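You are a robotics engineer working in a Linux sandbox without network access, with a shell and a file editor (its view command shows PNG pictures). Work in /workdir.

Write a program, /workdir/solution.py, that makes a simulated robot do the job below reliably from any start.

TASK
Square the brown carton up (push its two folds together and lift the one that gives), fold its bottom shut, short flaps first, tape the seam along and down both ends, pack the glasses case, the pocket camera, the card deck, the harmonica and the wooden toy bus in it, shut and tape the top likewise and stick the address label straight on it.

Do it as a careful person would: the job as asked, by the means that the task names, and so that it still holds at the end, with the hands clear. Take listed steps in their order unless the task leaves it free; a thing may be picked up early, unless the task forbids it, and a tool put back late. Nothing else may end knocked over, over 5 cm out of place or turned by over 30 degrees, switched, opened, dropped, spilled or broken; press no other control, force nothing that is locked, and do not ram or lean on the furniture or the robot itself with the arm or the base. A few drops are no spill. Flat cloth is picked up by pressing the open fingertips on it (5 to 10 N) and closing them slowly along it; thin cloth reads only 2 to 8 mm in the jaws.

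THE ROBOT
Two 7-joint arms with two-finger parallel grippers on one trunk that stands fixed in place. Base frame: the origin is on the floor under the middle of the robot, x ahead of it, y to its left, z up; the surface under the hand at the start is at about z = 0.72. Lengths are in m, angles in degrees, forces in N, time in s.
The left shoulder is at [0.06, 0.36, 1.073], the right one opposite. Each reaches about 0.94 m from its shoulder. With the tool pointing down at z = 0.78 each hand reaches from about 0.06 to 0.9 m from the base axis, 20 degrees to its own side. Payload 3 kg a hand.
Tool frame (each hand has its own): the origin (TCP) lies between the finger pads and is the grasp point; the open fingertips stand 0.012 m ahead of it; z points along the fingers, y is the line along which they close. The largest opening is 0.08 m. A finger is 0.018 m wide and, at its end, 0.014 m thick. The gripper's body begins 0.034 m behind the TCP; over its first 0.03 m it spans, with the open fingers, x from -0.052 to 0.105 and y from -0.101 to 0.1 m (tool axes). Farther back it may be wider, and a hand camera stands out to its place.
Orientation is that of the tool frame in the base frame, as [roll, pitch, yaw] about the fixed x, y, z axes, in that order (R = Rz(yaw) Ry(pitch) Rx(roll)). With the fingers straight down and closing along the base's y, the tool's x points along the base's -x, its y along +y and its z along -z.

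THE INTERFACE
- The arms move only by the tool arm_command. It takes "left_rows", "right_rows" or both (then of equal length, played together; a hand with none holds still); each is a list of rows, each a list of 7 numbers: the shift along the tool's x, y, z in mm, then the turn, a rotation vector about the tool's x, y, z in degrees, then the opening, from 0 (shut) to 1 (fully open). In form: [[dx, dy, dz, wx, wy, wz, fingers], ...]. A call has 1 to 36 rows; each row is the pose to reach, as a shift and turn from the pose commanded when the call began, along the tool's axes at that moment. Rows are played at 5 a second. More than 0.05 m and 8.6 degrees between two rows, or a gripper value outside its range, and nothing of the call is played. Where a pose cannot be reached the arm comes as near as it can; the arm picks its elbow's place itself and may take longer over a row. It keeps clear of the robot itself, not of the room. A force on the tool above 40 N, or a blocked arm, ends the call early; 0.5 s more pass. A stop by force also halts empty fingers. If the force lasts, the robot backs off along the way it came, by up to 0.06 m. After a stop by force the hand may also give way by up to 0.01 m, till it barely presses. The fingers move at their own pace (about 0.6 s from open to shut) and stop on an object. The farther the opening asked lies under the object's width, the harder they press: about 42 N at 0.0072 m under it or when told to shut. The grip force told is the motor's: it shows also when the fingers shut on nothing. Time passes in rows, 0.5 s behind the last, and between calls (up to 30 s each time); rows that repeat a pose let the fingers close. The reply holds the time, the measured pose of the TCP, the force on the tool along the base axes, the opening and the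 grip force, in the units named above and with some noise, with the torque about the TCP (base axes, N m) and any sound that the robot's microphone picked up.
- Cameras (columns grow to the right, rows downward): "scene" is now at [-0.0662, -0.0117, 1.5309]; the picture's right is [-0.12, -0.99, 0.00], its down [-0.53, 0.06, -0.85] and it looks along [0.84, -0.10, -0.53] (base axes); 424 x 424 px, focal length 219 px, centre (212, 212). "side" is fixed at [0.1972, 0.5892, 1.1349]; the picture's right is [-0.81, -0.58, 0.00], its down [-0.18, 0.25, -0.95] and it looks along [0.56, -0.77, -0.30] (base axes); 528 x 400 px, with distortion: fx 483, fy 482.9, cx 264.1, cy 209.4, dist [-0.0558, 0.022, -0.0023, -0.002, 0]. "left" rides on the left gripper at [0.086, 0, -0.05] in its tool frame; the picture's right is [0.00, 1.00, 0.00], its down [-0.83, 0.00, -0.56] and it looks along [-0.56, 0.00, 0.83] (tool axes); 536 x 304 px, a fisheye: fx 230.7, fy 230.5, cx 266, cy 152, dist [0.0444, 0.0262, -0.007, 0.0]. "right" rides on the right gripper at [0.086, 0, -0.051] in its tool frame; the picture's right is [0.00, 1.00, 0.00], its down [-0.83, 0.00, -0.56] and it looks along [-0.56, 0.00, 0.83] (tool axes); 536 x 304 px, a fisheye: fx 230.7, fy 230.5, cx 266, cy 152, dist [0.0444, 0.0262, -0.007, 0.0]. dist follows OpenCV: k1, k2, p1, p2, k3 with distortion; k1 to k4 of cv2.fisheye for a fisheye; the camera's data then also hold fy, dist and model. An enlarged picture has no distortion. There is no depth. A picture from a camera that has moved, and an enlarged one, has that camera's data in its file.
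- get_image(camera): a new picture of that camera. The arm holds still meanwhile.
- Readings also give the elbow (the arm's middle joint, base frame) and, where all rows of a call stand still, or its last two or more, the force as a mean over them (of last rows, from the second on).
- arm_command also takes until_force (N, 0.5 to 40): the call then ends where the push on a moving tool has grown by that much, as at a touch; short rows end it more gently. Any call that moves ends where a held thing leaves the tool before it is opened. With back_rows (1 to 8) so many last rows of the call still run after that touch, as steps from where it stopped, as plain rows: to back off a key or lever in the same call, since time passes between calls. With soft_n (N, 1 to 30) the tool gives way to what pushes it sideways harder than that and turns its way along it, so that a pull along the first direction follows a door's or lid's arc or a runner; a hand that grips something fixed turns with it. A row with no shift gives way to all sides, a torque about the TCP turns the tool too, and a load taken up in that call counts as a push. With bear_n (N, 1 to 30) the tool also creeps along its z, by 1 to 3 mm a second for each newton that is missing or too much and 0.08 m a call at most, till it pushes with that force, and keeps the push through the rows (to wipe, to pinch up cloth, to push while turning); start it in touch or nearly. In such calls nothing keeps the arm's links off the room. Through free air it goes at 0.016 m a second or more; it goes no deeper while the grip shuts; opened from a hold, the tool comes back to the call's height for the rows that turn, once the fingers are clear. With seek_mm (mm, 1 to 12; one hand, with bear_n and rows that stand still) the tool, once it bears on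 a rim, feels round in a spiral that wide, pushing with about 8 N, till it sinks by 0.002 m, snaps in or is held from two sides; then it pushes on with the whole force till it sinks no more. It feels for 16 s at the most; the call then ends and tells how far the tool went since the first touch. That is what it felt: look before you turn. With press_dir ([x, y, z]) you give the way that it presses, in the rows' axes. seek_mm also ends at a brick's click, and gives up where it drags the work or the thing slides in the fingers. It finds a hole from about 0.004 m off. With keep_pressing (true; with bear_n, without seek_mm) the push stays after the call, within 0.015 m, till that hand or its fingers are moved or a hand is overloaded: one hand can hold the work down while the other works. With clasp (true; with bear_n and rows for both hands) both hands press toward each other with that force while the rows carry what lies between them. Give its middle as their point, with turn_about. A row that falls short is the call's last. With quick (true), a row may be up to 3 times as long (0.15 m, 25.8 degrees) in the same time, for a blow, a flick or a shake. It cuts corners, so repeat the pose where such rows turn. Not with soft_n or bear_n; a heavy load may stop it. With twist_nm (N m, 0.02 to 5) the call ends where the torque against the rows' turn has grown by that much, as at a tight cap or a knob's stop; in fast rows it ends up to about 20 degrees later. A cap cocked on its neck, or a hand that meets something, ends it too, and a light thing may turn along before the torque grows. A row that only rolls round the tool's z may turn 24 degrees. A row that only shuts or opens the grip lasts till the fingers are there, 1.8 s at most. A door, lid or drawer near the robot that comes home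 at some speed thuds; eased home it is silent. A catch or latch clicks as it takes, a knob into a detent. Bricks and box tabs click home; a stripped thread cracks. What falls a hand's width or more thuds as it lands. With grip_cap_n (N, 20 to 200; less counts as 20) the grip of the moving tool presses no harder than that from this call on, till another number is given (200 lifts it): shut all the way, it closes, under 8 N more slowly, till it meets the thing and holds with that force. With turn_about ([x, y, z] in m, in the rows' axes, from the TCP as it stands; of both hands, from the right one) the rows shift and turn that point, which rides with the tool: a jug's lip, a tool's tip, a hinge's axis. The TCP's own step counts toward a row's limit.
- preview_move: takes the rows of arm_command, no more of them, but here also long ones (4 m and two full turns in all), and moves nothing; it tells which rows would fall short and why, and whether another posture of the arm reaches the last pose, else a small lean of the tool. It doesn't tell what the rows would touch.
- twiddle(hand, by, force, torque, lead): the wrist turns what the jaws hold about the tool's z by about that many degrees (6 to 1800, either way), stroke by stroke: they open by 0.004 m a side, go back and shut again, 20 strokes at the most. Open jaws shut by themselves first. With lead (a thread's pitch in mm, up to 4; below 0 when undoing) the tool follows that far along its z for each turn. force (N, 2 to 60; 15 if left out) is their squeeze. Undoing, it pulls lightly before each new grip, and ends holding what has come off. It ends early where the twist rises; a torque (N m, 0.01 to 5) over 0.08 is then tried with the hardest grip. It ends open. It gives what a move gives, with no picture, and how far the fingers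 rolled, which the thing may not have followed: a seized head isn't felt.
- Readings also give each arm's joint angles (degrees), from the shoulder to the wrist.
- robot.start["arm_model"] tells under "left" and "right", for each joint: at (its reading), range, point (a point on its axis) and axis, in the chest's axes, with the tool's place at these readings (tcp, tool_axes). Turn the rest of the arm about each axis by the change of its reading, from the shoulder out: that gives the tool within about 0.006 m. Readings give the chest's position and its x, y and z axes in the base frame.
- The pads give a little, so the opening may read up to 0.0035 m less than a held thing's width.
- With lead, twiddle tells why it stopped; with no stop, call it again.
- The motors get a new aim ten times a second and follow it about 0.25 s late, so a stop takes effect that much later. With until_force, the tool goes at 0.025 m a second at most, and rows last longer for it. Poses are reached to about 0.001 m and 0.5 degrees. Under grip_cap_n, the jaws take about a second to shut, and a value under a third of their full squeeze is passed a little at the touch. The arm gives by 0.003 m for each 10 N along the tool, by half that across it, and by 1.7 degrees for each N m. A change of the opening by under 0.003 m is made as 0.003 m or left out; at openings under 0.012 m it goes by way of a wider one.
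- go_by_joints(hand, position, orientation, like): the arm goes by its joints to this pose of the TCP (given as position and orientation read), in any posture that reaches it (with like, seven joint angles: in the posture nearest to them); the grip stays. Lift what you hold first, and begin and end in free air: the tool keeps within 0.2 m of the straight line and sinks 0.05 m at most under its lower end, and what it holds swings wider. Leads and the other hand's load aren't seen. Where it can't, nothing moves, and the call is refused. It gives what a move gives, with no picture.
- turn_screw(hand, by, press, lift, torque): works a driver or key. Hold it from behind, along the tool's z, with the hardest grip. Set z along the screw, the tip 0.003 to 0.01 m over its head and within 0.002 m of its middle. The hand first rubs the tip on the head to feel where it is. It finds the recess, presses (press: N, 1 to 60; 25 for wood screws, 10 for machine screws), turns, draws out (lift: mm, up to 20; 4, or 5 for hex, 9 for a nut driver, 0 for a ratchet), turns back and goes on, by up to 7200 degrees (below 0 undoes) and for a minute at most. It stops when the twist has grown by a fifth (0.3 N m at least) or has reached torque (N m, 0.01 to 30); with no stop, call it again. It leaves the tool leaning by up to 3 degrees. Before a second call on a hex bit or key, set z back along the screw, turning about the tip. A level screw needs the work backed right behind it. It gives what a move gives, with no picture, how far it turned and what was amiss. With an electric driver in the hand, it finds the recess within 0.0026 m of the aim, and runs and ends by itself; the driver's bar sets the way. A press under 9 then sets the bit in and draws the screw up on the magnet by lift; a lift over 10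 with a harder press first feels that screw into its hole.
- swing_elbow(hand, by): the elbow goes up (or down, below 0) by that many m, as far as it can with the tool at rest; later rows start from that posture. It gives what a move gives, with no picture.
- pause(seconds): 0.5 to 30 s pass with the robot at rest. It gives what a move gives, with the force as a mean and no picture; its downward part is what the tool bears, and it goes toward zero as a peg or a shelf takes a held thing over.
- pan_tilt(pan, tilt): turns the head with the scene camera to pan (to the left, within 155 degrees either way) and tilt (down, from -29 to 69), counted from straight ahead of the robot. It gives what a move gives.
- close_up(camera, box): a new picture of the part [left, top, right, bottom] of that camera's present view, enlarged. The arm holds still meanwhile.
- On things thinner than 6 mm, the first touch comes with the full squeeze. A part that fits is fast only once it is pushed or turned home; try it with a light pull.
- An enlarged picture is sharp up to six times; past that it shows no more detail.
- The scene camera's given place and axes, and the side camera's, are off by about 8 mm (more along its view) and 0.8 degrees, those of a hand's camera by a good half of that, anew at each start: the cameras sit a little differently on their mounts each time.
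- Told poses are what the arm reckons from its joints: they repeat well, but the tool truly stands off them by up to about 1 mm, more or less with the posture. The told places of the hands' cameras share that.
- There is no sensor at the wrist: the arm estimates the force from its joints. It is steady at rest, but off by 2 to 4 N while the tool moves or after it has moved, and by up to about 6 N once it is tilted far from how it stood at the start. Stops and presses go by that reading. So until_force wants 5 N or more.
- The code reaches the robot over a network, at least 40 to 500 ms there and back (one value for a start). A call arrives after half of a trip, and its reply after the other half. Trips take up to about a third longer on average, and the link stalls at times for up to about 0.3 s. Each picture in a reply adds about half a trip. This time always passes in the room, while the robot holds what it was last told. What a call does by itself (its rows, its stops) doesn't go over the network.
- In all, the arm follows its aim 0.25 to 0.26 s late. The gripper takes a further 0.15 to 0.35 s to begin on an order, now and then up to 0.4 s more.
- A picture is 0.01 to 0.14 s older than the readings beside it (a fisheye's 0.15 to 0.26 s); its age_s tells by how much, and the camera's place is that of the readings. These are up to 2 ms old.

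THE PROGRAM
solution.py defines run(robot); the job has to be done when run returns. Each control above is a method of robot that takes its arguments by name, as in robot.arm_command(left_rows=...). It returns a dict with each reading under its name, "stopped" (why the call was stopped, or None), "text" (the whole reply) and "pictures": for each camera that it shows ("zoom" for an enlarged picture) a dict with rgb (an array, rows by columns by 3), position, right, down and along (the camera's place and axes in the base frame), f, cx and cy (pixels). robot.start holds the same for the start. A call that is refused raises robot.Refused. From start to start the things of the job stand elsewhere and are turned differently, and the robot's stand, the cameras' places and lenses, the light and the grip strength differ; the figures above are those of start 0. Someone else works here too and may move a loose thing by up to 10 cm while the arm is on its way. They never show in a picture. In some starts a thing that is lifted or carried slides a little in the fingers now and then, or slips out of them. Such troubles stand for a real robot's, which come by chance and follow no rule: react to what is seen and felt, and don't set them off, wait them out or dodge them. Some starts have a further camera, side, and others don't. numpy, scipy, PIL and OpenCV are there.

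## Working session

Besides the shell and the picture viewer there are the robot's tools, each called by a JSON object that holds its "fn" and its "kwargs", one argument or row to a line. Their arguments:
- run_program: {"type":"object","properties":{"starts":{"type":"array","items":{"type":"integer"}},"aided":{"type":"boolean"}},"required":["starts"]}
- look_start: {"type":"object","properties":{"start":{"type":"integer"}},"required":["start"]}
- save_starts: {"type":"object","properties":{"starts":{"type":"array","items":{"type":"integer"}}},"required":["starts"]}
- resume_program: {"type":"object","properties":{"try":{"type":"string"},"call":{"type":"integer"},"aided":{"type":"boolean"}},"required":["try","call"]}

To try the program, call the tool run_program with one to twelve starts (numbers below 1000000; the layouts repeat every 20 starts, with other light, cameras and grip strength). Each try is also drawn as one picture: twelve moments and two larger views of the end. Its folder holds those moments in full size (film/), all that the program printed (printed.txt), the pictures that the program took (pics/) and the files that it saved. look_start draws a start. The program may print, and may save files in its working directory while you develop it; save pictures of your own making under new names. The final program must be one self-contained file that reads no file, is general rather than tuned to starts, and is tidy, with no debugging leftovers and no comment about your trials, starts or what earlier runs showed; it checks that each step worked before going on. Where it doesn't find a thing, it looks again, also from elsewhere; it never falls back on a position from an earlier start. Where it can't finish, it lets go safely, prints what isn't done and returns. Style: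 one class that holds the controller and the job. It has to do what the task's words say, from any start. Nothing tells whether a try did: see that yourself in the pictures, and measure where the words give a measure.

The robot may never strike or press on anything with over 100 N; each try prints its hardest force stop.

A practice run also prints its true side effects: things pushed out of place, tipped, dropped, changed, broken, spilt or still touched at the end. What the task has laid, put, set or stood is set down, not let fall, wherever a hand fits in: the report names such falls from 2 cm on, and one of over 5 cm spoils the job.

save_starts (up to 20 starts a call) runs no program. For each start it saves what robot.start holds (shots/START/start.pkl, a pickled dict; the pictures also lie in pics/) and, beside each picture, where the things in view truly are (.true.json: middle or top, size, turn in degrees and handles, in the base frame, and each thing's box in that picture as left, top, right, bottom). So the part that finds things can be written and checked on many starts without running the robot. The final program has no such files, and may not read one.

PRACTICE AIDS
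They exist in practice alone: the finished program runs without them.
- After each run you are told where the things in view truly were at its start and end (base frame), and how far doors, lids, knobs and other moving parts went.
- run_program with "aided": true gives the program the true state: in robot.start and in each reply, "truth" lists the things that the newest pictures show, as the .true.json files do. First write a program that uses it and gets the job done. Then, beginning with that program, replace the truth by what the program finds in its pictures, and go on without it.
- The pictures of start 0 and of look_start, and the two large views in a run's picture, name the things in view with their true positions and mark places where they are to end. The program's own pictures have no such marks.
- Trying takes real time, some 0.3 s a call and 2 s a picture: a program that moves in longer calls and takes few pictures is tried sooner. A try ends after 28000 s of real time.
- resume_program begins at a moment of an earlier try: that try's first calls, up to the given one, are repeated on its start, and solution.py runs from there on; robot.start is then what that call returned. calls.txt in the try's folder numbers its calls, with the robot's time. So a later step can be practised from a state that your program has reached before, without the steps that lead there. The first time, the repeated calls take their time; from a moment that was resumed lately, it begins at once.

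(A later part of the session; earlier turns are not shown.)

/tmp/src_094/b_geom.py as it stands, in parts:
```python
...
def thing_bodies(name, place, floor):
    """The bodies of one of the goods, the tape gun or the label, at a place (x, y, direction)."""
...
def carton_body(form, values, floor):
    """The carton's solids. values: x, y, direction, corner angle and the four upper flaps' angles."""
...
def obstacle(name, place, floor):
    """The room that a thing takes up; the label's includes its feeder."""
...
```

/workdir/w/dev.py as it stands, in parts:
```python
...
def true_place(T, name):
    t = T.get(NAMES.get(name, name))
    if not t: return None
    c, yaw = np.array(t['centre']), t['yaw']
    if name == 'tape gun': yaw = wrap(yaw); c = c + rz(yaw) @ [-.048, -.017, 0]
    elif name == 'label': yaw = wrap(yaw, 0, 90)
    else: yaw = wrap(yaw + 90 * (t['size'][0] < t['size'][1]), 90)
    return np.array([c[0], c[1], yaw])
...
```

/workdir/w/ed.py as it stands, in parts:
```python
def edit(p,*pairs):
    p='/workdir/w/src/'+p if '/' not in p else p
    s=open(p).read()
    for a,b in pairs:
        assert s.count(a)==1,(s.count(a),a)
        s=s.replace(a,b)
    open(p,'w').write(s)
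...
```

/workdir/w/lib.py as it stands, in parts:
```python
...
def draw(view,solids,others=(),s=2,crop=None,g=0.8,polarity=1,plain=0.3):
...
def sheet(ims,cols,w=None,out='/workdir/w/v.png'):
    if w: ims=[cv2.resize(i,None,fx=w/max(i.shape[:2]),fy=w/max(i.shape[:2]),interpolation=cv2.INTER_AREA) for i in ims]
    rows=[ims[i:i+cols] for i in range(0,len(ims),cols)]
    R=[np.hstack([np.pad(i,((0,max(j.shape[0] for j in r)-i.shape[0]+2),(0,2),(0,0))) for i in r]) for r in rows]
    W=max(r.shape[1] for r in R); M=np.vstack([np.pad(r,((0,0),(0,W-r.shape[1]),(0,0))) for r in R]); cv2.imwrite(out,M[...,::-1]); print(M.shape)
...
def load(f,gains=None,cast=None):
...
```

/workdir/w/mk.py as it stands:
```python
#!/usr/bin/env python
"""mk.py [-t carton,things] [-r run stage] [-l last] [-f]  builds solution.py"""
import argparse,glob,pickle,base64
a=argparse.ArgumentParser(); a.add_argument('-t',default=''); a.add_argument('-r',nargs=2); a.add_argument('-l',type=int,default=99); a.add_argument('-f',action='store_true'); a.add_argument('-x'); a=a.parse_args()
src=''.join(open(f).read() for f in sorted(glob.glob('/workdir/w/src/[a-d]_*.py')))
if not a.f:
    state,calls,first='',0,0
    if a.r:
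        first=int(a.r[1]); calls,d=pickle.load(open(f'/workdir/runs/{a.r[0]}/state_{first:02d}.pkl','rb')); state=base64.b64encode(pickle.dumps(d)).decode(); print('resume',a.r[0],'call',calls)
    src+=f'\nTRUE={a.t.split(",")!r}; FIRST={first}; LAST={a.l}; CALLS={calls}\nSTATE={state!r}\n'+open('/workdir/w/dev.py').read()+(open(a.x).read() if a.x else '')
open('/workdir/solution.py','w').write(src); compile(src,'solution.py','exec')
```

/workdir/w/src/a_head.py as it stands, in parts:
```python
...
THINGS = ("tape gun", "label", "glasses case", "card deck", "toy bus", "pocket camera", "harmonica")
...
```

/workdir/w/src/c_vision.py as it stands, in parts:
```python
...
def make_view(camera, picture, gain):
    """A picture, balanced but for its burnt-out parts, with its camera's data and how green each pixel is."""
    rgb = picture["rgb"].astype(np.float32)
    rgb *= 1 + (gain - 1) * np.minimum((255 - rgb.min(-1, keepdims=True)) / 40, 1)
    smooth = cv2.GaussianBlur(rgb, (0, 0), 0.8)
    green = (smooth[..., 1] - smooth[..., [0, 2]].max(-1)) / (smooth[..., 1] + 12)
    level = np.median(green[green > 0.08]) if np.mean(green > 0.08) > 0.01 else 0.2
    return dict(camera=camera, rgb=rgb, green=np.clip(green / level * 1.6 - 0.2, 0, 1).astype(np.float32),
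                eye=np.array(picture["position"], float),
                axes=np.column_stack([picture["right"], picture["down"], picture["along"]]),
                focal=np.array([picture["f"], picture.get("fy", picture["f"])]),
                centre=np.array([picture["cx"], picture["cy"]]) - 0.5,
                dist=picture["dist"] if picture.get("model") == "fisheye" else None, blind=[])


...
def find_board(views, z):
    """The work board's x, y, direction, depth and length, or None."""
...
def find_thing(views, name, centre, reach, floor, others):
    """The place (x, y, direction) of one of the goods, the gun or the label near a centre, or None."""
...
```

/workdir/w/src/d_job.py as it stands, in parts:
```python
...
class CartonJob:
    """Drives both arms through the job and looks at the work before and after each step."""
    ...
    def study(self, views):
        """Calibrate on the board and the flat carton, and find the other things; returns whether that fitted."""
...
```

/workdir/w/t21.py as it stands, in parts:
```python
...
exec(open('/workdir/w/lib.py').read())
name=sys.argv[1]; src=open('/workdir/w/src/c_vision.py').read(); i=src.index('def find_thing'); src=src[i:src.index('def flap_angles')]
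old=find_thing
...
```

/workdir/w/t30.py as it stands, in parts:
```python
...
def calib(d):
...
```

View /workdir/w/v.png

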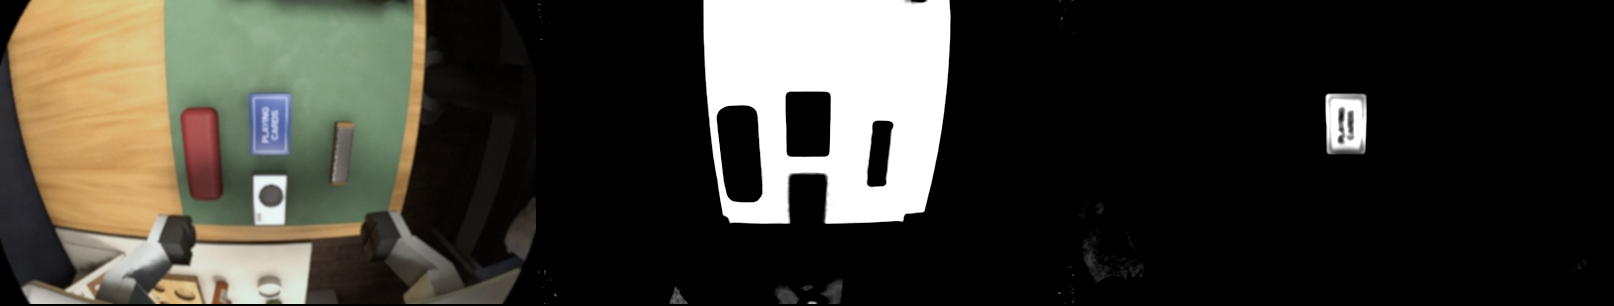

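```bash
cd /workdir; cat > /tmp/e.py <<'EOF'
import sys; sys.path.insert(0,'/workdir/w')
from ed import *
edit('c_vision.py',
('''    rgb *= 1 + (gain - 1) * np.minimum((255 - rgb.min(-1, keepdims=True)) / 40, 1)
''','''    rgb = np.clip(rgb * gain.astype(np.float32), 2 * rgb - 255, 255)
'''))
EOF
python /tmp/e.py; grep -c "NOT FOUND tape gun" runs/08[26]_start*/log.txt | grep -v ":0"; grep -h "NOT FOUND" runs/08[26]_start*/log.txt | awk '{print $3,$4,$5}' | sort | uniq -c
cat > w/t32.py <<'EOF'
exec(open('/workdir/w/lib.py').read())
L=[]
_bp,_ft=best_place,fit
def best_place(*a,**k): r=_bp(*a,**k); L.append(r); return r
def fit(*a,**k): r=_ft(*a,**k); L.append(r); return r
ims=[]
for d in sys.argv[1:]:
        gains={}; load('/workdir/runs/%s/v001_survey.pkl'%d,gains); out=[]
        for f in sorted(glob.glob('/workdir/runs/%s/v*_find.pkl'%d)):
            if pickle.load(open(f,'rb'))['name']!='tape gun': continue
            D=load(f,gains); n=D['name']
            if len(D['views'])>1: continue
            others=[s for k,q in D['places'].items() if k!=n for s in obstacle(k,q,D['floor'])]+carton_body(D['form'],D['carton'],D['floor'])
            del L[:]; p=find_thing(D['views'],n,D['centre'],D['reach'],D['floor'],others); best=max(L[1:],key=lambda r:r[1])
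            out.append('%s %.2f*%.2f=%.2f'%(f[-13:-9],L[0][1],best[1],L[0][1]*best[1]))
            if L[0][1]*best[1]<.7 and len(ims)<6: ims.append(draw(D['views'][0],thing_bodies(n,best[0],D['floor']),others,s=1))
        print(d,' | '.join(out))
if ims: sheet(ims,3)
EOF
OMP_NUM_THREADS=1 python w/t32.py $(cd runs; ls -d 086_start* 082_start*)
```

```text
runs/082_start10/log.txt:1
runs/082_start12/log.txt:1
runs/082_start13/log.txt:1
runs/082_start20/log.txt:1
runs/082_start4/log.txt:3
runs/082_start9/log.txt:2
runs/086_start42/log.txt:1
runs/086_start47/log.txt:1
runs/086_start51/log.txt:2
runs/086_start59/log.txt:1
      4 label None ERR
      1 label [ 0.8254
      6 pocket camera None
     14 tape gun [
082_start10 v008 1.28*0.93=1.18 | v010 1.19*0.99=1.17 | v049 0.97*0.97=0.94 | v062 1.29*0.99=1.28 | v063 1.20*0.98=1.18 | v068 0.69*0.95=0.65
082_start12 v008 1.26*0.96=1.20 | v010 1.20*0.97=1.17 | v049 0.83*0.95=0.79 | v062 1.28*0.96=1.22 | v063 1.25*0.99=1.23 | v068 0.71*0.92=0.65
082_start13 v008 1.31*0.98=1.28 | v010 1.18*0.99=1.18 | v058 0.85*0.95=0.80 | v071 1.30*0.99=1.28 | v072 1.16*0.99=1.14 | v077 0.51*0.98=0.50
082_start15 v008 1.36*0.97=1.31 | v010 1.13*0.99=1.12 | v051 0.79*0.99=0.79 | v064 1.24*0.98=1.22 | v065 1.07*0.99=1.06 | v070 0.62*0.94=0.58
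082_start16 v008 1.38*0.93=1.29 | v010 1.17*0.99=1.16 | v057 0.77*0.96=0.74 | v070 1.31*0.98=1.29 | v071 1.16*0.99=1.15 | v076 0.66*0.99=0.66
082_start18 v008 1.39*0.93=1.30 | v010 1.19*0.98=1.16
082_start20 v008 1.41*0.93=1.31 | v010 1.19*0.98=1.16 | v051 0.81*0.93=0.75 | v064 1.36*0.94=1.28 | v065 1.14*0.98=1.12 | v070 0.70*1.00=0.70
082_start21 v008 1.37*0.99=1.36 | v010 1.24*0.99=1.22 | v059 0.84*0.96=0.80 | v072 1.39*0.98=1.36 | v073 1.26*0.99=1.24 | v078 0.76*0.96=0.73
082_start4 v008 1.33*0.95=1.27 | v010 1.17*0.99=1.15 | v051 0.84*0.73=0.61 | v057 0.70*0.93=0.65 | v062 0.77*0.97=0.75 | v084 1.32*0.94=1.24 | v085 1.12*0.98=1.10 | v090 0.58*0.94=0.55
082_start6 v008 1.30*0.96=1.24 | v010 1.23*0.97=1.19 | v047 1.06*0.95=1.01 | v060 1.30*0.96=1.25 | v061 1.22*0.98=1.20 | v066 0.73*0.99=0.72
082_start8 v008 1.34*0.94=1.26 | v010 1.20*0.98=1.18 | v047 0.83*0.97=0.81 | v060 1.30*0.97=1.25 | v061 1.12*0.99=1.10 | v066 0.66*0.96=0.63
082_start9 v008 1.31*0.95=1.25 | v010 1.23*0.96=1.18 | v049 0.80*0.97=0.77 | v062 1.35*0.94=1.27 | v063 1.20*0.97=1.17 | v068 0.63*1.00=0.63
086_start40 v008 1.37*0.96=1.31 | v010 1.18*0.99=1.17 | v055 0.83*0.91=0.76 | v068 1.34*0.92=1.23 | v069 1.18*0.98=1.15 | v074 0.69*0.95=0.66
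086_start41 v008 1.27*0.98=1.25 | v010 1.20*0.98=1.18 | v047 0.81*0.96=0.78 | v066 1.31*1.00=1.31 | v067 1.18*0.98=1.16 | v072 0.71*0.96=0.69
086_start42 v008 1.36*0.96=1.29 | v010 1.19*0.98=1.17 | v047 0.81*0.91=0.73 | v060 1.34*0.95=1.27 | v061 1.16*0.98=1.13 | v066 0.64*0.95=0.60
086_start43 v008 1.24*0.95=1.17 | v010 1.13*0.97=1.10 | v057 0.77*0.89=0.68 | v070 1.24*0.96=1.19 | v071 1.11*0.99=1.10 | v076 0.65*0.95=0.61
086_start44 v008 1.30*0.96=1.25 | v010 1.15*0.98=1.13 | v059 0.76*0.94=0.71 | v073 1.30*0.97=1.26 | v074 1.16*1.00=1.16 | v079 0.67*0.96=0.65
086_start45 v008 1.35*0.98=1.33 | v010 1.27*0.99=1.26 | v052 0.82*0.95=0.78 | v065 1.39*0.97=1.35 | v066 1.22*0.98=1.19 | v071 0.76*0.94=0.71
086_start47 v008 1.34*0.92=1.23 | v010 1.24*0.91=1.13 | v047 0.82*0.87=0.72 | v060 1.36*0.91=1.24 | v061 1.25*0.94=1.17 | v066 0.66*0.92=0.61
086_start51 v008 1.37*0.97=1.34 | v010 1.16*0.98=1.13 | v051 0.85*0.70=0.60 | v064 1.32*0.96=1.27 | v065 1.11*0.97=1.08 | v070 0.65*0.91=0.59
086_start54 v008 1.30*0.98=1.27 | v010 1.10*0.98=1.07 | v057 1.02*0.99=1.01 | v070 1.25*0.98=1.23 | v071 1.04*0.99=1.04 | v076 0.66*0.94=0.62
086_start57 v008 1.28*0.94=1.21 | v010 1.25*0.94=1.18 | v052 0.78*0.95=0.74 | v065 1.25*0.96=1.19 | v066 1.15*0.94=1.08 | v071 0.66*0.91=0.60
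086_start58 v008 1.32*0.96=1.27 | v010 1.18*0.98=1.16 | v051 0.81*0.99=0.80 | v064 1.32*0.95=1.26 | v065 1.14*0.99=1.13 | v070 0.72*0.95=0.68
086_start59 v008 1.36*0.95=1.29 | v010 1.16*0.98=1.13 | v051 0.81*0.96=0.78 | v064 1.33*0.94=1.26 | v065 1.15*0.99=1.13 | v070 0.57*1.00=0.57
(612, 1614, 3)
```

View /workdir/w/v.png

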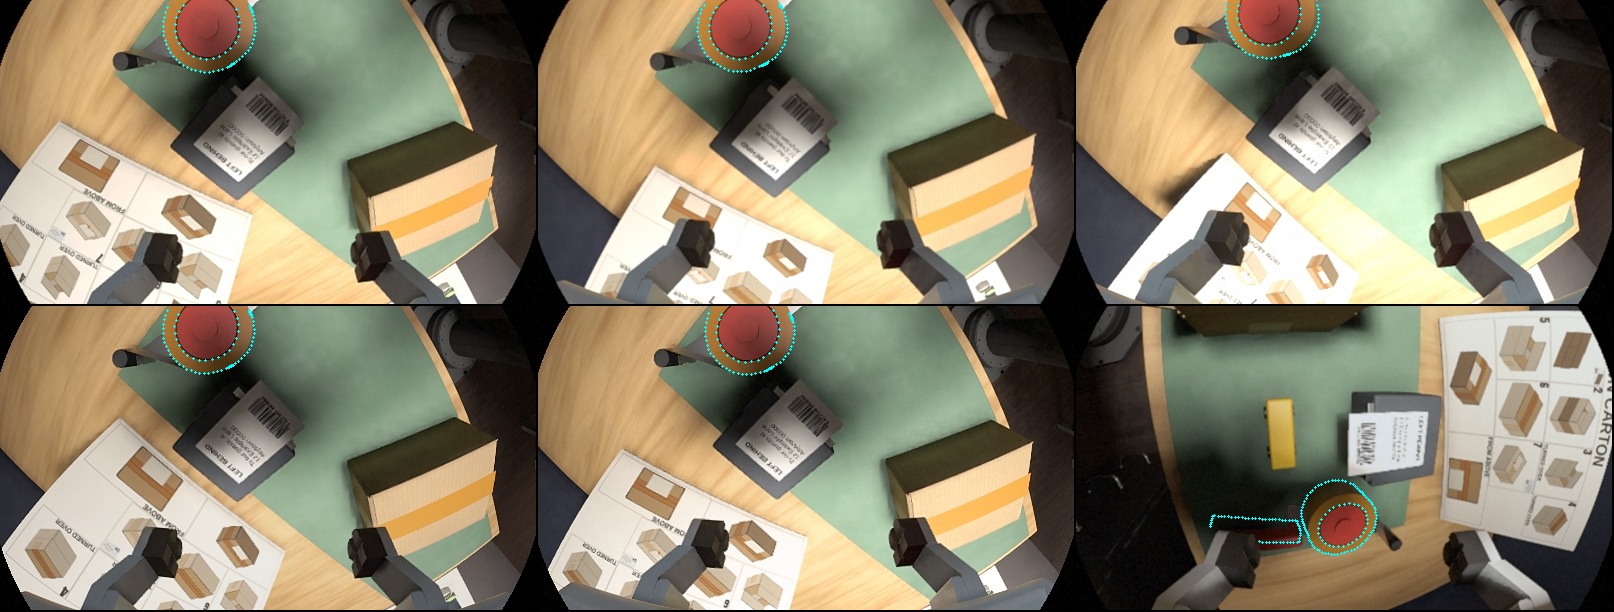

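```bash
cd /workdir; export OMP_NUM_THREADS=1; cat > w/t33.py <<'EOF'
# survey regression with balance and extra casts
exec(open('/workdir/w/lib.py').read())
for d in sys.argv[1:]:
    for m,cast in (('bal',None),('warm',(1.14,1,.9)),('cold',(.88,1,1.16))):
        gains={}; D=load('/workdir/runs/%s/v001_survey.pkl'%d,gains,cast)
        J=CartonJob.__new__(CartonJob); J.floor,J.form,J.places,J.packed=0.72,'lying',{},[]; J.board=find_board(D['views'][:1],0.72)
        ok=J.study(D['views']); e=[]
        for n in THINGS:
            t=true_place(D['T'],n); p=J.places.get(n); e.append('MISS' if p is None else '?' if t is None else '%.1f'%(np.linalg.norm(p[:2]-t[:2])*1e3))
        print(d,m,ok,round(J.floor,4),' '.join(e),gains['left'].round(2))
EOF
(python w/t31.py 086_start51 082_start12 > /tmp/r1.txt 2>&1 &  python w/t33.py 082_start9 086_start54 086_start45 082_start4 086_start51 > /tmp/r2.txt 2>&1; wait); cat /tmp/r1.txt /tmp/r2.txt; grep -B3 "NOT FOUND pocket camera\|NOT FOUND label" runs/086_start*/log.txt | cut -c1-170 | head -30
```

```text
tape gun       plain n8 miss3 min 0.48 med 0.80 err 1.4/3.8 | bal n8 miss2 min 0.59 med 0.93 err 1.9/3.9 | warm n8 miss4 min 0.39 med 0.66 err 1.8/3.9 | cold n8 miss1 min 0.59 med 0.95 err 2.4/16.0
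label          plain n4 miss0 min 1.04 med 1.19 err 1.2/1.5 | bal n4 miss0 min 1.21 med 1.30 err 1.2/1.5 | warm n4 miss0 min 1.22 med 1.29 err 1.2/1.5 | cold n4 miss0 min 1.21 med 1.27 err 1.2/1.5
glasses case   plain n12 miss0 min 1.39 med 1.63 err 1.1/2.2 | bal n12 miss0 min 1.39 med 1.66 err 1.0/2.2 | warm n12 miss0 min 1.38 med 1.66 err 1.0/2.2 | cold n12 miss0 min 1.39 med 1.67 err 1.0/2.2
card deck      plain n6 miss0 min 0.92 med 1.31 err 0.9/1.3 | bal n6 miss0 min 0.93 med 1.30 err 0.9/1.3 | warm n6 miss0 min 0.93 med 1.32 err 1.0/1.3 | cold n6 miss0 min 0.98 med 1.35 err 1.0/1.3
toy bus        plain n6 miss0 min 1.21 med 1.34 err 1.3/2.8 | bal n6 miss0 min 1.22 med 1.42 err 1.3/3.0 | warm n6 miss0 min 1.13 med 1.37 err 1.3/3.0 | cold n6 miss0 min 1.17 med 1.33 err 1.3/2.8
pocket camera  plain n10 miss0 min 0.91 med 1.38 err 1.9/3.0 | bal n10 miss0 min 1.00 med 1.38 err 1.6/3.0 | warm n10 miss0 min 0.99 med 1.42 err 1.7/3.1 | cold n10 miss0 min 1.00 med 1.40 err 1.7/3.0
harmonica      plain n15 miss0 min 0.99 med 1.48 err 1.2/2.4 | bal n15 miss0 min 1.00 med 1.57 err 1.2/2.4 | warm n15 miss0 min 1.00 med 1.57 err 1.2/2.4 | cold n15 miss0 min 1.00 med 1.61 err 1.2/2.4
082_start9 bal True 0.7298 2.3 1.4 0.6 0.8 1.4 1.0 1.0 [0.99 1.   1.01]
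082_start9 warm True 0.7299 2.6 1.5 0.4 0.6 1.6 0.9 1.1 [0.87 1.   1.13]
082_start9 cold True 0.7301 2.3 1.4 0.5 0.7 1.4 1.2 1.0 [1.12 1.   0.89]
086_start54 bal True 0.7296 1.3 0.7 1.7 1.0 1.0 1.5 1.8 [1.05 1.   0.99]
086_start54 warm True 0.7295 1.3 0.7 1.9 0.9 1.0 1.4 1.8 [0.94 1.   1.09]
086_start54 cold True 0.7296 1.3 0.7 1.5 0.9 1.0 1.6 1.8 [1.19 1.   0.87]
086_start45 bal True 0.7293 0.4 1.2 1.9 1.4 1.0 1.5 2.1 [0.97 1.   1.04]
086_start45 warm True 0.7292 0.3 1.2 1.9 1.4 1.0 1.5 2.1 [0.86 1.   1.17]
086_start45 cold True 0.7293 0.4 1.2 1.9 1.4 1.0 1.1 2.1 [1.1  1.   0.91]
082_start4 bal True 0.7301 1.1 0.4 1.2 0.4 1.2 1.8 0.3 [0.98 1.   1.02]
082_start4 warm True 0.7292 1.5 0.7 0.8 0.7 1.1 3.3 0.2 [0.86 1.   1.13]
082_start4 cold True 0.7301 1.1 0.4 1.3 0.4 1.2 2.4 0.2 [1.11 1.   0.89]
086_start51 bal True 0.7295 0.6 0.8 1.1 0.1 0.8 0.5 0.3 [0.92 1.   1.  ]
086_start51 warm True 0.7299 0.4 0.8 1.0 0.1 0.8 2.1 0.4 [0.81 1.   1.12]
086_start51 cold True 0.7298 0.5 0.9 1.1 0.2 0.8 0.9 0.3 [1.05 1.   0.88]
runs/086_start41/log.txt-548 approach t=1142 |r p[ 0.7959 -0.4717  0.9994] F[ 0.  0. -1.] g0.0801 q-2,45,-7,60,0,78,-52
runs/086_start41/log.txt-549 approach:wait t=1143 |l p[0.5398 0.2802 1.0994] F[ 1. -0. -0.] g0.0801 |r p[ 0.7958 -0.4717  0.9994] F[ 0.  0. -1.] g0.0801
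runs/086_start41/log.txt-550 get_image right
runs/086_start41/log.txt:   NOT FOUND label [ 0.8254 -0.4723  0.124 ] ERR [ 45.4 -39.3 -12.9] truth {'name': 'address label', 'centre': [0.78, -0.433, 0.945], 'size': [0.
--
runs/086_start41/log.txt-566 get_image left
runs/086_start41/log.txt-567 get_image right
runs/086_start41/log.txt-   found tape gun [ 0.6863 -0.6174 -0.9301] ERR [1.6 2.8 0.1] 
runs/086_start41/log.txt:   NOT FOUND label None ERR None truth {'name': 'address label', 'centre': [0.734, -0.458, 0.923], 'size': [0.076, 0.114, 0.0], 'yaw': -162.0, 't
--
runs/086_start41/log.txt-583 get_image left
runs/086_start41/log.txt-584 get_image right
runs/086_start41/log.txt-   found tape gun [ 0.6862 -0.6181 -1.1213] ERR [ 1.4  2.  -0.1] 
runs/086_start41/log.txt:   NOT FOUND label None ERR None truth {'name': 'address label', 'centre': [0.67, -0.52, 0.983], 'size': [0.076, 0.114, 0.0], 'yaw': -174.0, 'til
--
runs/086_start41/log.txt-615 get_image left
runs/086_start41/log.txt-616 get_image right
runs/086_start41/log.txt-   found tape gun [ 0.6864 -0.6175 -0.816 ] ERR [1.7 2.7 0.2] 
runs/086_start41/log.txt:   NOT FOUND label None ERR None truth {'name': 'address label', 'centre': [0.733, -0.46, 0.923], 'size': [0.076, 0.114, 0.0], 'yaw': -166.0, 'ti
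--
runs/086_start41/log.txt-632 get_image left
runs/086_start41/log.txt-633 get_image right
runs/086_start41/log.txt-   found tape gun [ 0.686  -0.618  -1.1977] ERR [ 1.3  2.1 -0.2] 
runs/086_start41/log.txt:   NOT FOUND label None ERR None truth {'name': 'address label', 'centre': [0.672, -0.519, 0.983], 'size': [0.076, 0.114, 0.0], 'yaw': -170.0, 't
```

```bash
cd /workdir
python w/mk.py -f; python w/lint.py; cp solution.py w/final_095.py; rm -rf /tmp/src_095; cp -r w/src /tmp/src_095; diff w/final_094.py solution.py
```

```text
1794 lines
16a17
> BOARD_COLOUR = np.array([0.82, 1.0, 0.8])
357,358c358,369
< def make_view(camera, picture):
<     """A picture with its camera's data, and how green each pixel is."""
---
> def colour_gain(picture):
>     """The gains that take out a camera's colour cast, judged by the board: the greenest part of the picture."""
>     rgb = cv2.GaussianBlur(picture["rgb"].astype(np.float32), (0, 0), 2).reshape(-1, 3) + 0.01
>     green = (rgb[:, 1] - rgb[:, [0, 2]].max(1)) / (rgb[:, 1] + 12) - (rgb[:, 1] < 40) - (rgb.max(1) > 250)
>     low, high = np.percentile(green, [92, 98])
>     colour = np.median(rgb[(green >= low) & (green <= high)], 0)
>     gain = BOARD_COLOUR * colour[1] / colour
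>     return gain if gain.prod() > 0.8 and np.abs(gain - 1).max() < 0.3 else np.ones(3)
> 
> 
> def make_view(camera, picture, gain):
>     """A picture, balanced but for its burnt-out parts, with its camera's data and how green each pixel is."""
359a371
>     rgb = np.clip(rgb * gain.astype(np.float32), 2 * rgb - 255, 255)
735c747
<         self.camera_error = {camera: np.zeros(6) for camera in CAMERAS}
---
>         self.camera_error, self.gains = {camera: np.zeros(6) for camera in CAMERAS}, {}
952c964,966
<         view = corrected(make_view(camera, picture), self.camera_error[camera])
---
>         if camera not in self.gains:
>             self.gains[camera] = colour_gain(picture)
>         view = corrected(make_view(camera, picture, self.gains[camera]), self.camera_error[camera])
969c983
<             self.scene = self.look("scene")
---
>             self.scene, self.gains = self.look("scene"), {}
1032c1046,1050
<         """Look for a thing from above, then from just before its grasp, till both looks agree."""
---
>         """Look for a thing from above, then from just before its grasp, till both looks agree.
> 
>         After a look that didn't show the thing, both are taken from a little farther off.
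>         """
>         farther = np.zeros(3)
1034c1052
<             self.move_hand(hand, within_reach(hand, lookout(self.place_of(name))))
---
>             self.move_hand(hand, within_reach(hand, moved(lookout(self.place_of(name)), farther)))
1043c1061
<                 self.move_hand(hand, moved(pose, (UP - pose[1][:, 2]) * distance / 2))
---
>                 self.move_hand(hand, moved(pose, (UP - pose[1][:, 2]) * (distance / 2 + farther[2])))
1051a1070
>             farther += [-0.015, 0.02 * SIDE[hand], 0.012]
```

{"fn": "run_program", "kwargs": {
  "starts": [116,200,201,202,204,206,208,209,210,213,216,218]
}}

```text
start 116: the program ran to its end; ended at 1426 s after 627 calls; force stops 0; side effects: none; picture: runs/095_start116/film.png
truly, at the start (base frame, m): brown carton middle [0.71, -0.105, 0.731], turned -91.0 degrees; glasses case middle [0.88, 0.121, 0.746], turned -91.0 degrees; brown carton inside top [0.665, -0.104, 0.812], turned -91.0 degrees; pocket camera middle [0.782, 0.198, 0.743], turned -91.0 degrees; card deck middle [0.779, 0.077, 0.738], turned -91.0 degrees; harmonica middle [0.67, 0.126, 0.739], turned -91.0 degrees; wooden toy bus middle [0.691, -0.46, 0.746], turned -91.0 degrees; address label middle [0.821, -0.473, 0.804], turned -91.0 degrees; brown carton left wall middle [0.71, -0.075, 0.737], turned to 2.0 degrees (shut 90.0, open 0.0); brown carton left bottom flap middle [0.623, -0.073, 0.737], turned to 0.0 degrees (shut 90.0, open 0.0); top bedroom chest drawer middle [0.15, -0.771, 1.037], slid to 0.0 (shut 0.0, open 0.313); brown carton left top flap middle [0.798, -0.077, 0.737], turned to 0.0 degrees (shut 90.0, open 0.0); brown carton front bottom flap middle [0.618, -0.103, 0.731], turned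 to 0.0 degrees (shut 90.0, open 0.0); brown carton front top flap middle [0.801, -0.107, 0.731], turned to 0.0 degrees (shut 90.0, open 0.0); second bedroom chest drawer middle [0.15, -0.771, 0.816], slid to 0.0 (shut 0.0, open 0.313); small soap dish middle [0.785, 0.43, 0.732], turned -90.0 degrees
truly, at the end (base frame, m): brown carton middle [0.654, -0.266, 0.781], turned 157.0 degrees; glasses case middle [0.689, -0.192, 0.749], turned 67.0 degrees; brown carton inside top [0.687, -0.191, 0.737], turned 157.0 degrees; pocket camera middle [0.614, -0.156, 0.75], turned 65.0 degrees; card deck middle [0.763, -0.223, 0.746], turned 66.0 degrees; harmonica middle [0.685, -0.193, 0.81], turned 65.0 degrees; wooden toy bus middle [0.685, -0.19, 0.783], turned 66.0 degrees; address label middle [0.673, -0.142, 0.834], turned -113.0 degrees; red tape gun middle [0.729, -0.6, 0.758], turned -4.0 degrees; top bedroom chest drawer middle [0.15, -0.771, 1.037], slid to 0.0 (shut 0.0, open 0.313)
truly, parts that move: brown carton left wall turns from 90 (shut) to 0 (open) degrees: 2 at the start, 2 to 101 on the way, 90.8 at the end; brown carton left bottom flap turns from 90 (shut) to 0 (open) degrees: 0 at the start, 0 to 143.6 on the way, 89.7 at the end; top bedroom chest drawer slides from 0 (shut) to 313 (open) mm: 0 at the start, 0 to 0 on the way, 0 at the end; brown carton left top flap turns from 90 (shut) to 0 (open) degrees: 0 at the start, 0 to 147.1 on the way, 89.9 at the end; brown carton front bottom flap turns from 90 (shut) to 0 (open) degrees: 0 at the start, -2.7 to 90.3 on the way, 90 at the end; brown carton front top flap turns from 90 (shut) to 0 (open) degrees: 0 at the start, -70.4 to 90.3 on the way, 90.1 at the end; second bedroom chest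 drawer slides from 0 (shut) to 313 (open) mm: 0 at the start, 0 to 0 on the way, 0 at the end; brown carton right wall turns from 90 (shut) to 0 (open) degrees: 2 at the start, 2 to 135 on the way, 90.8 at the end
Trying again: stopped in row 5 (right hand): the held thing left the tool; the commanded pose is now the measured one
Trying again: stopped in row 5 (right hand): the held thing left the tool; the commanded pose is now the measured one
The label lies 0.8 degrees off the carton's length.
The carton is packed, taped and labelled.

start 200: the program ran to its end; ended at 1165 s after 542 calls; force stops 0; side effects: none; picture: runs/095_start200/film.png
truly, at the start (base frame, m): brown carton middle [0.716, -0.115, 0.731], turned -91.0 degrees; glasses case middle [0.886, 0.11, 0.746], turned -91.0 degrees; brown carton inside top [0.671, -0.114, 0.812], turned -91.0 degrees; pocket camera middle [0.788, 0.188, 0.743], turned -91.0 degrees; card deck middle [0.785, 0.067, 0.738], turned -91.0 degrees; harmonica middle [0.676, 0.116, 0.739], turned -91.0 degrees; wooden toy bus middle [0.697, -0.47, 0.746], turned -91.0 degrees; address label middle [0.826, -0.483, 0.804], turned -91.0 degrees; brown carton back bottom flap middle [0.62, -0.273, 0.74], turned to 0.0 degrees (shut 90.0, open 0.0); brown carton back wall middle [0.712, -0.275, 0.74], turned to 178.0 degrees (shut 90.0, open 0.0); brown carton front bottom flap middle [0.624, -0.113, 0.731], turned to 0.0 degrees (shut 90.0, open 0.0); brown carton left bottom flap middle [0.629, -0.083, 0.737], turned to 0.0 degrees (shut 90.0, open 0.0); green work board middle [0.743, -0.216, 0.724], turned -91.0 degrees; brown carton back top flap middle [0.803, -0.278, 0.74], turned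 to 0.0 degrees (shut 90.0, open 0.0); brown carton left wall middle [0.716, -0.085, 0.737], turned to 2.0 degrees (shut 90.0, open 0.0)
truly, at the end (base frame, m): brown carton middle [0.656, -0.262, 0.781], turned 157.0 degrees; glasses case middle [0.69, -0.187, 0.749], turned 67.0 degrees; brown carton inside top [0.688, -0.187, 0.737], turned 157.0 degrees; pocket camera middle [0.618, -0.15, 0.75], turned 64.0 degrees; card deck middle [0.764, -0.221, 0.746], turned 66.0 degrees; harmonica middle [0.69, -0.185, 0.81], turned 67.0 degrees; wooden toy bus middle [0.689, -0.187, 0.783], turned 68.0 degrees; address label middle [0.675, -0.136, 0.834], turned -112.0 degrees; red tape gun middle [0.732, -0.612, 0.758], turned -4.0 degrees; top bedroom chest drawer middle [0.15, -0.771, 1.037], slid to 0.0 (shut 0.0, open 0.313)
truly, parts that move: brown carton back bottom flap turns from 90 (shut) to 0 (open) degrees: 0 at the start, 0 to 90.3 on the way, 90 at the end; brown carton back wall turns from 90 (shut) to 0 (open) degrees: 178 at the start, 45.3 to 178 on the way, 88.9 at the end; brown carton front bottom flap turns from 90 (shut) to 0 (open) degrees: 0 at the start, -2.6 to 90.3 on the way, 90 at the end; brown carton left bottom flap turns from 90 (shut) to 0 (open) degrees: 0 at the start, 0 to 145.6 on the way, 89.7 at the end; brown carton back top flap turns from 90 (shut) to 0 (open) degrees: 0 at the start, -70.6 to 90.3 on the way, 90.2 at the end; brown carton left wall turns from 90 (shut) to 0 (open) degrees: 2 at the start, 2 to 99.8 on the way, 91.1 at the end; top bedroom chest drawer slides from 0 (shut) to 313 (open) mm: 0 at the start, 0 to 0 on the way, 0 at the end; brown carton left top flap turns from 90 (shut) to 0 (open) degrees: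 0 at the start, 0 to 143 on the way, 89.9 at the end
The label lies 0.8 degrees off the carton's length.
The carton is packed, taped and labelled.

start 201: the program ran to its end; ended at 1241 s after 525 calls; force stops 0; side effects: none; picture: runs/095_start201/film.png
truly, at the start (base frame, m): brown carton middle [0.705, -0.11, 0.731], turned -90.0 degrees; glasses case middle [0.87, 0.12, 0.746], turned -90.0 degrees; brown carton inside top [0.66, -0.11, 0.812], turned -90.0 degrees; pocket camera middle [0.77, 0.195, 0.743], turned -90.0 degrees; card deck middle [0.77, 0.074, 0.738], turned -90.0 degrees; harmonica middle [0.66, 0.12, 0.739], turned -90.0 degrees; wooden toy bus middle [0.695, -0.465, 0.746], turned -90.0 degrees; address label middle [0.825, -0.475, 0.804], turned -90.0 degrees; top bedroom chest drawer middle [0.15, -0.771, 1.037], slid to 0.0 (shut 0.0, open 0.313); second bedroom chest drawer middle [0.15, -0.771, 0.816], slid to 0.0 (shut 0.0, open 0.313); brown carton left bottom flap middle [0.618, -0.08, 0.737], turned to 0.0 degrees (shut 90.0, open 0.0); brown carton left wall middle [0.705, -0.08, 0.737], turned to 2.0 degrees (shut 90.0, open 0.0); brown carton front bottom flap middle [0.614, -0.11, 0.731], turned to 0.0 degrees (shut 90.0, open 0.0); brown carton left top flap middle [0.792, -0.08, 0.737], turned to 0.0 degrees (shut 90.0, open 0.0); red tape gun middle [0.728, -0.605, 0.758], turned 0.0 degrees
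truly, at the end (base frame, m): brown carton middle [0.658, -0.266, 0.781], turned 157.0 degrees; glasses case middle [0.692, -0.19, 0.749], turned 67.0 degrees; brown carton inside top [0.69, -0.191, 0.737], turned 157.0 degrees; pocket camera middle [0.619, -0.156, 0.75], turned 66.0 degrees; card deck middle [0.765, -0.223, 0.746], turned 67.0 degrees; harmonica middle [0.691, -0.189, 0.81], turned 66.0 degrees; wooden toy bus middle [0.691, -0.191, 0.783], turned 67.0 degrees; address label middle [0.675, -0.142, 0.834], turned -112.0 degrees; red tape gun middle [0.733, -0.605, 0.758], turned -1.0 degrees; top bedroom chest drawer middle [0.15, -0.771, 1.037], slid to 0.0 (shut 0.0, open 0.313)
truly, parts that move: top bedroom chest drawer slides from 0 (shut) to 313 (open) mm: 0 at the start, 0 to 0 on the way, 0 at the end; second bedroom chest drawer slides from 0 (shut) to 313 (open) mm: 0 at the start, 0 to 0 on the way, 0 at the end; brown carton left bottom flap turns from 90 (shut) to 0 (open) degrees: 0 at the start, 0 to 144.7 on the way, 89.7 at the end; brown carton left wall turns from 90 (shut) to 0 (open) degrees: 2 at the start, 2 to 99.6 on the way, 90.1 at the end; brown carton front bottom flap turns from 90 (shut) to 0 (open) degrees: 0 at the start, -2.7 to 90.3 on the way, 90 at the end; brown carton left top flap turns from 90 (shut) to 0 (open) degrees: 0 at the start, 0 to 143.9 on the way, 89.9 at the end; brown carton right bottom flap turns from 90 (shut) to 0 (open) degrees: -0 at the start, -0 to 145 on the way, 89.7 at the end; brown carton right wall turns from 90 (shut) to 0 (open) degrees: 2 at the start, 2 to 134.4 on the way, 90.1 at the end
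The label lies 0.5 degrees off the carton's length.
The carton is packed, taped and labelled.

start 202: the program ran to its end; ended at 1411 s after 620 calls; force stops 0; side effects: none; picture: runs/095_start202/film.png
truly, at the start (base frame, m): brown carton middle [0.711, -0.132, 0.731], turned -91.0 degrees; glasses case middle [0.881, 0.093, 0.746], turned -91.0 degrees; brown carton inside top [0.666, -0.131, 0.812], turned -91.0 degrees; pocket camera middle [0.783, 0.171, 0.743], turned -91.0 degrees; card deck middle [0.78, 0.05, 0.738], turned -91.0 degrees; harmonica middle [0.671, 0.099, 0.739], turned -91.0 degrees; wooden toy bus middle [0.692, -0.487, 0.746], turned -91.0 degrees; address label middle [0.821, -0.5, 0.804], turned -91.0 degrees; brown carton back bottom flap middle [0.615, -0.29, 0.74], turned to 0.0 degrees (shut 90.0, open 0.0); brown carton right bottom flap middle [0.619, -0.32, 0.734], turned to -0.0 degrees (shut 90.0, open 0.0); brown carton back wall middle [0.707, -0.292, 0.74], turned to 178.0 degrees (shut 90.0, open 0.0); green work board middle [0.738, -0.233, 0.724], turned -91.0 degrees; brown carton front bottom flap middle [0.619, -0.13, 0.731], turned to 0.0 degrees (shut 90.0, open 0.0); brown carton back top flap middle [0.798, -0.294, 0.74], turned to 0.0 degrees (shut 90.0, open 0.0); brown carton left bottom flap middle [0.624, -0.1, 0.737], turned to 0.0 degrees (shut 90.0, open 0.0); brown carton left wall middle [0.711, -0.102, 0.737], turned to 2.0 degrees (shut 90.0, open 0.0)
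truly, at the end (base frame, m): brown carton middle [0.655, -0.267, 0.781], turned 156.0 degrees; glasses case middle [0.689, -0.191, 0.749], turned 66.0 degrees; brown carton inside top [0.688, -0.192, 0.737], turned 156.0 degrees; pocket camera middle [0.614, -0.16, 0.75], turned 65.0 degrees; card deck middle [0.764, -0.223, 0.746], turned 66.0 degrees; harmonica middle [0.689, -0.194, 0.81], turned -114.0 degrees; wooden toy bus middle [0.69, -0.192, 0.783], turned 67.0 degrees; address label middle [0.672, -0.142, 0.834], turned -114.0 degrees; red tape gun middle [0.727, -0.626, 0.758], turned -2.0 degrees; top bedroom chest drawer middle [0.15, -0.771, 1.037], slid to 0.0 (shut 0.0, open 0.313)
truly, parts that move: brown carton back bottom flap turns from 90 (shut) to 0 (open) degrees: 0 at the start, 0 to 90.3 on the way, 90 at the end; brown carton right bottom flap turns from 90 (shut) to 0 (open) degrees: -0 at the start, -0 to 145.5 on the way, 89.7 at the end; brown carton back wall turns from 90 (shut) to 0 (open) degrees: 178 at the start, 46 to 178 on the way, 89.7 at the end; brown carton front bottom flap turns from 90 (shut) to 0 (open) degrees: 0 at the start, -2.7 to 90.3 on the way, 90 at the end; brown carton back top flap turns from 90 (shut) to 0 (open) degrees: 0 at the start, -69.6 to 90.3 on the way, 90.2 at the end; brown carton left bottom flap turns from 90 (shut) to 0 (open) degrees: 0 at the start, 0 to 145.5 on the way, 89.7 at the end; brown carton left wall turns from 90 (shut) to 0 (open) degrees: 2 at the start, 2 to 98.8 on the way, 90.3 at the end; top bedroom chest drawer slides from 0 (shut) to 313 (open) mm: 0 at the start, 0 to 0 on the way, 0 at the end
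Trying again: stopped in row 4 (right hand): the held thing left the tool; the commanded pose is now the measured one
Trying again: stopped in row 11 (right hand): the held thing left the tool; the commanded pose is now the measured one
The label lies 0.1 degrees off the carton's length.
The carton is packed, taped and labelled.

start 204: the program ran to its end; ended at 1244 s after 537 calls; force stops 0; side effects: none; picture: runs/095_start204/film.png
truly, at the start (base frame, m): brown carton middle [0.714, -0.11, 0.731], turned -91.0 degrees; glasses case middle [0.884, 0.117, 0.746], turned -91.0 degrees; brown carton inside top [0.67, -0.109, 0.812], turned -91.0 degrees; pocket camera middle [0.785, 0.194, 0.743], turned -91.0 degrees; card deck middle [0.783, 0.073, 0.738], turned -91.0 degrees; harmonica middle [0.674, 0.121, 0.739], turned -91.0 degrees; wooden toy bus middle [0.698, -0.465, 0.746], turned -91.0 degrees; address label middle [0.828, -0.477, 0.804], turned -91.0 degrees; brown carton back bottom flap middle [0.62, -0.268, 0.74], turned to 0.0 degrees (shut 90.0, open 0.0); brown carton right bottom flap middle [0.624, -0.298, 0.734], turned to -0.0 degrees (shut 90.0, open 0.0); brown carton front bottom flap middle [0.623, -0.108, 0.731], turned to 0.0 degrees (shut 90.0, open 0.0); brown carton back wall middle [0.712, -0.27, 0.74], turned to 178.0 degrees (shut 90.0, open 0.0); brown carton left bottom flap middle [0.628, -0.078, 0.737], turned to 0.0 degrees (shut 90.0, open 0.0); green work board middle [0.743, -0.211, 0.724], turned -91.0 degrees; brown carton left wall middle [0.715, -0.08, 0.737], turned to 2.0 degrees (shut 90.0, open 0.0); small soap dish middle [0.785, 0.43, 0.732], turned -90.0 degrees
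truly, at the end (base frame, m): brown carton middle [0.658, -0.265, 0.781], turned 158.0 degrees; glasses case middle [0.69, -0.188, 0.749], turned 68.0 degrees; brown carton inside top [0.688, -0.19, 0.737], turned 158.0 degrees; pocket camera middle [0.617, -0.156, 0.75], turned 67.0 degrees; card deck middle [0.767, -0.215, 0.746], turned -113.0 degrees; harmonica middle [0.689, -0.188, 0.81], turned 68.0 degrees; wooden toy bus middle [0.69, -0.189, 0.783], turned 68.0 degrees; address label middle [0.673, -0.138, 0.834], turned -111.0 degrees; red tape gun middle [0.736, -0.608, 0.758], turned -3.0 degrees; top bedroom chest drawer middle [0.15, -0.771, 1.037], slid to 0.0 (shut 0.0, open 0.313)
truly, parts that move: brown carton back bottom flap turns from 90 (shut) to 0 (open) degrees: 0 at the start, 0 to 90.3 on the way, 90 at the end; brown carton right bottom flap turns from 90 (shut) to 0 (open) degrees: -0 at the start, -0 to 144.9 on the way, 89.7 at the end; brown carton front bottom flap turns from 90 (shut) to 0 (open) degrees: 0 at the start, -2.6 to 90.3 on the way, 90 at the end; brown carton back wall turns from 90 (shut) to 0 (open) degrees: 178 at the start, 45.5 to 178 on the way, 89.3 at the end; brown carton left bottom flap turns from 90 (shut) to 0 (open) degrees: 0 at the start, 0 to 145.1 on the way, 89.7 at the end; brown carton left wall turns from 90 (shut) to 0 (open) degrees: 2 at the start, 2 to 98.1 on the way, 90.6 at the end; brown carton back top flap turns from 90 (shut) to 0 (open) degrees: 0 at the start, -70.2 to 90.3 on the way, 90.2 at the end; top bedroom chest drawer slides from 0 (shut) to 313 (open) mm: 0 at the start, 0 to 0 on the way, 0 at the end
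The label lies 0.4 degrees off the carton's length.
The carton is packed, taped and labelled.

start 206: the program ran to its end; ended at 1119 s after 529 calls; force stops 0; side effects: none; picture: runs/095_start206/film.png
truly, at the start (base frame, m): brown carton middle [0.699, -0.107, 0.731], turned -90.0 degrees; glasses case middle [0.864, 0.124, 0.746], turned -90.0 degrees; brown carton inside top [0.655, -0.107, 0.812], turned -90.0 degrees; pocket camera middle [0.764, 0.198, 0.743], turned -90.0 degrees; card deck middle [0.764, 0.077, 0.738], turned -90.0 degrees; harmonica middle [0.654, 0.123, 0.739], turned -90.0 degrees; wooden toy bus middle [0.69, -0.462, 0.746], turned -90.0 degrees; address label middle [0.82, -0.472, 0.804], turned -90.0 degrees; brown carton back bottom flap middle [0.608, -0.267, 0.74], turned to 0.0 degrees (shut 90.0, open 0.0); brown carton back wall middle [0.7, -0.267, 0.74], turned to 178.0 degrees (shut 90.0, open 0.0); brown carton back top flap middle [0.791, -0.266, 0.74], turned to 0.0 degrees (shut 90.0, open 0.0); green work board middle [0.73, -0.207, 0.724], turned -90.0 degrees; label feeder middle [0.846, -0.471, 0.766], turned -90.0 degrees; red tape gun middle [0.724, -0.601, 0.758], turned 0.0 degrees; brown carton front bottom flap middle [0.608, -0.107, 0.731], turned to 0.0 degrees (shut 90.0, open 0.0); brown carton left bottom flap middle [0.612, -0.077, 0.737], turned to 0.0 degrees (shut 90.0, open 0.0)
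truly, at the end (base frame, m): brown carton middle [0.658, -0.267, 0.781], turned 156.0 degrees; glasses case middle [0.691, -0.192, 0.749], turned 66.0 degrees; brown carton inside top [0.691, -0.192, 0.737], turned 156.0 degrees; pocket camera middle [0.619, -0.156, 0.75], turned -115.0 degrees; card deck middle [0.766, -0.225, 0.746], turned 66.0 degrees; harmonica middle [0.692, -0.193, 0.81], turned 66.0 degrees; wooden toy bus middle [0.692, -0.194, 0.783], turned 66.0 degrees; address label middle [0.676, -0.142, 0.834], turned -113.0 degrees; red tape gun middle [0.732, -0.608, 0.758], turned -9.0 degrees; top bedroom chest drawer middle [0.15, -0.771, 1.037], slid to 0.0 (shut 0.0, open 0.313)
truly, parts that move: brown carton back bottom flap turns from 90 (shut) to 0 (open) degrees: 0 at the start, 0 to 90.3 on the way, 90 at the end; brown carton back wall turns from 90 (shut) to 0 (open) degrees: 178 at the start, 45.8 to 178 on the way, 89.6 at the end; brown carton back top flap turns from 90 (shut) to 0 (open) degrees: 0 at the start, -70.1 to 90.3 on the way, 90.2 at the end; brown carton front bottom flap turns from 90 (shut) to 0 (open) degrees: 0 at the start, -2.7 to 90.3 on the way, 90 at the end; brown carton left bottom flap turns from 90 (shut) to 0 (open) degrees: 0 at the start, 0 to 144.3 on the way, 89.7 at the end; top bedroom chest drawer slides from 0 (shut) to 313 (open) mm: 0 at the start, 0 to 0 on the way, 0 at the end; brown carton left wall turns from 90 (shut) to 0 (open) degrees: 2 at the start, 2 to 98.7 on the way, 90.4 at the end; brown carton left top flap turns from 90 (shut) to 0 (open) degrees: 0 at the start, 0 to 145.1 on the way, 89.9 at the end
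The label lies 0.9 degrees off the carton's length.
The carton is packed, taped and labelled.

start 208: the program ran to its end; ended at 1094 s after 517 calls; force stops 0; side effects: none; picture: runs/095_start208/film.png
truly, at the start (base frame, m): brown carton middle [0.705, -0.11, 0.731], turned -90.0 degrees; glasses case middle [0.87, 0.12, 0.746], turned -90.0 degrees; brown carton inside top [0.66, -0.11, 0.812], turned -90.0 degrees; pocket camera middle [0.77, 0.195, 0.743], turned -90.0 degrees; card deck middle [0.77, 0.074, 0.738], turned -90.0 degrees; harmonica middle [0.66, 0.12, 0.739], turned -90.0 degrees; wooden toy bus middle [0.695, -0.465, 0.746], turned -90.0 degrees; address label middle [0.825, -0.475, 0.804], turned -90.0 degrees; brown carton back bottom flap middle [0.614, -0.27, 0.74], turned to 0.0 degrees (shut 90.0, open 0.0); brown carton back wall middle [0.705, -0.27, 0.74], turned to 178.0 degrees (shut 90.0, open 0.0); brown carton front bottom flap middle [0.614, -0.11, 0.731], turned to 0.0 degrees (shut 90.0, open 0.0); brown carton left bottom flap middle [0.618, -0.08, 0.737], turned to 0.0 degrees (shut 90.0, open 0.0); green work board middle [0.735, -0.21, 0.724], turned -90.0 degrees; brown carton left wall middle [0.705, -0.08, 0.737], turned to 2.0 degrees (shut 90.0, open 0.0); brown carton back top flap middle [0.796, -0.27, 0.74], turned to 0.0 degrees (shut 90.0, open 0.0); brown carton front top flap middle [0.796, -0.11, 0.731], turned to 0.0 degrees (shut 90.0, open 0.0)
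truly, at the end (base frame, m): brown carton middle [0.658, -0.266, 0.781], turned 158.0 degrees; glasses case middle [0.693, -0.19, 0.749], turned 67.0 degrees; brown carton inside top [0.689, -0.191, 0.737], turned 158.0 degrees; pocket camera middle [0.617, -0.153, 0.75], turned 67.0 degrees; card deck middle [0.764, -0.222, 0.746], turned 68.0 degrees; harmonica middle [0.691, -0.187, 0.81], turned 68.0 degrees; wooden toy bus middle [0.69, -0.189, 0.783], turned 68.0 degrees; address label middle [0.673, -0.139, 0.834], turned -111.0 degrees; red tape gun middle [0.733, -0.605, 0.758], turned -1.0 degrees; top bedroom chest drawer middle [0.15, -0.771, 1.037], slid to 0.0 (shut 0.0, open 0.313)
truly, parts that move: brown carton back bottom flap turns from 90 (shut) to 0 (open) degrees: 0 at the start, 0 to 90.3 on the way, 90 at the end; brown carton back wall turns from 90 (shut) to 0 (open) degrees: 178 at the start, 46.1 to 178 on the way, 90.1 at the end; brown carton front bottom flap turns from 90 (shut) to 0 (open) degrees: 0 at the start, -2.7 to 90.3 on the way, 90 at the end; brown carton left bottom flap turns from 90 (shut) to 0 (open) degrees: 0 at the start, 0 to 144.5 on the way, 89.7 at the end; brown carton left wall turns from 90 (shut) to 0 (open) degrees: 2 at the start, 2 to 100.9 on the way, 89.9 at the end; brown carton back top flap turns from 90 (shut) to 0 (open) degrees: 0 at the start, -69.6 to 90.3 on the way, 90.2 at the end; brown carton front top flap turns from 90 (shut) to 0 (open) degrees: 0 at the start, -71 to 90.3 on the way, 90.2 at the end; top bedroom chest drawer slides from 0 (shut) to 313 (open) mm: 0 at the start, 0 to 0 on the way, 0 at the end
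The label lies 1.6 degrees off the carton's length.
The carton is packed, taped and labelled.

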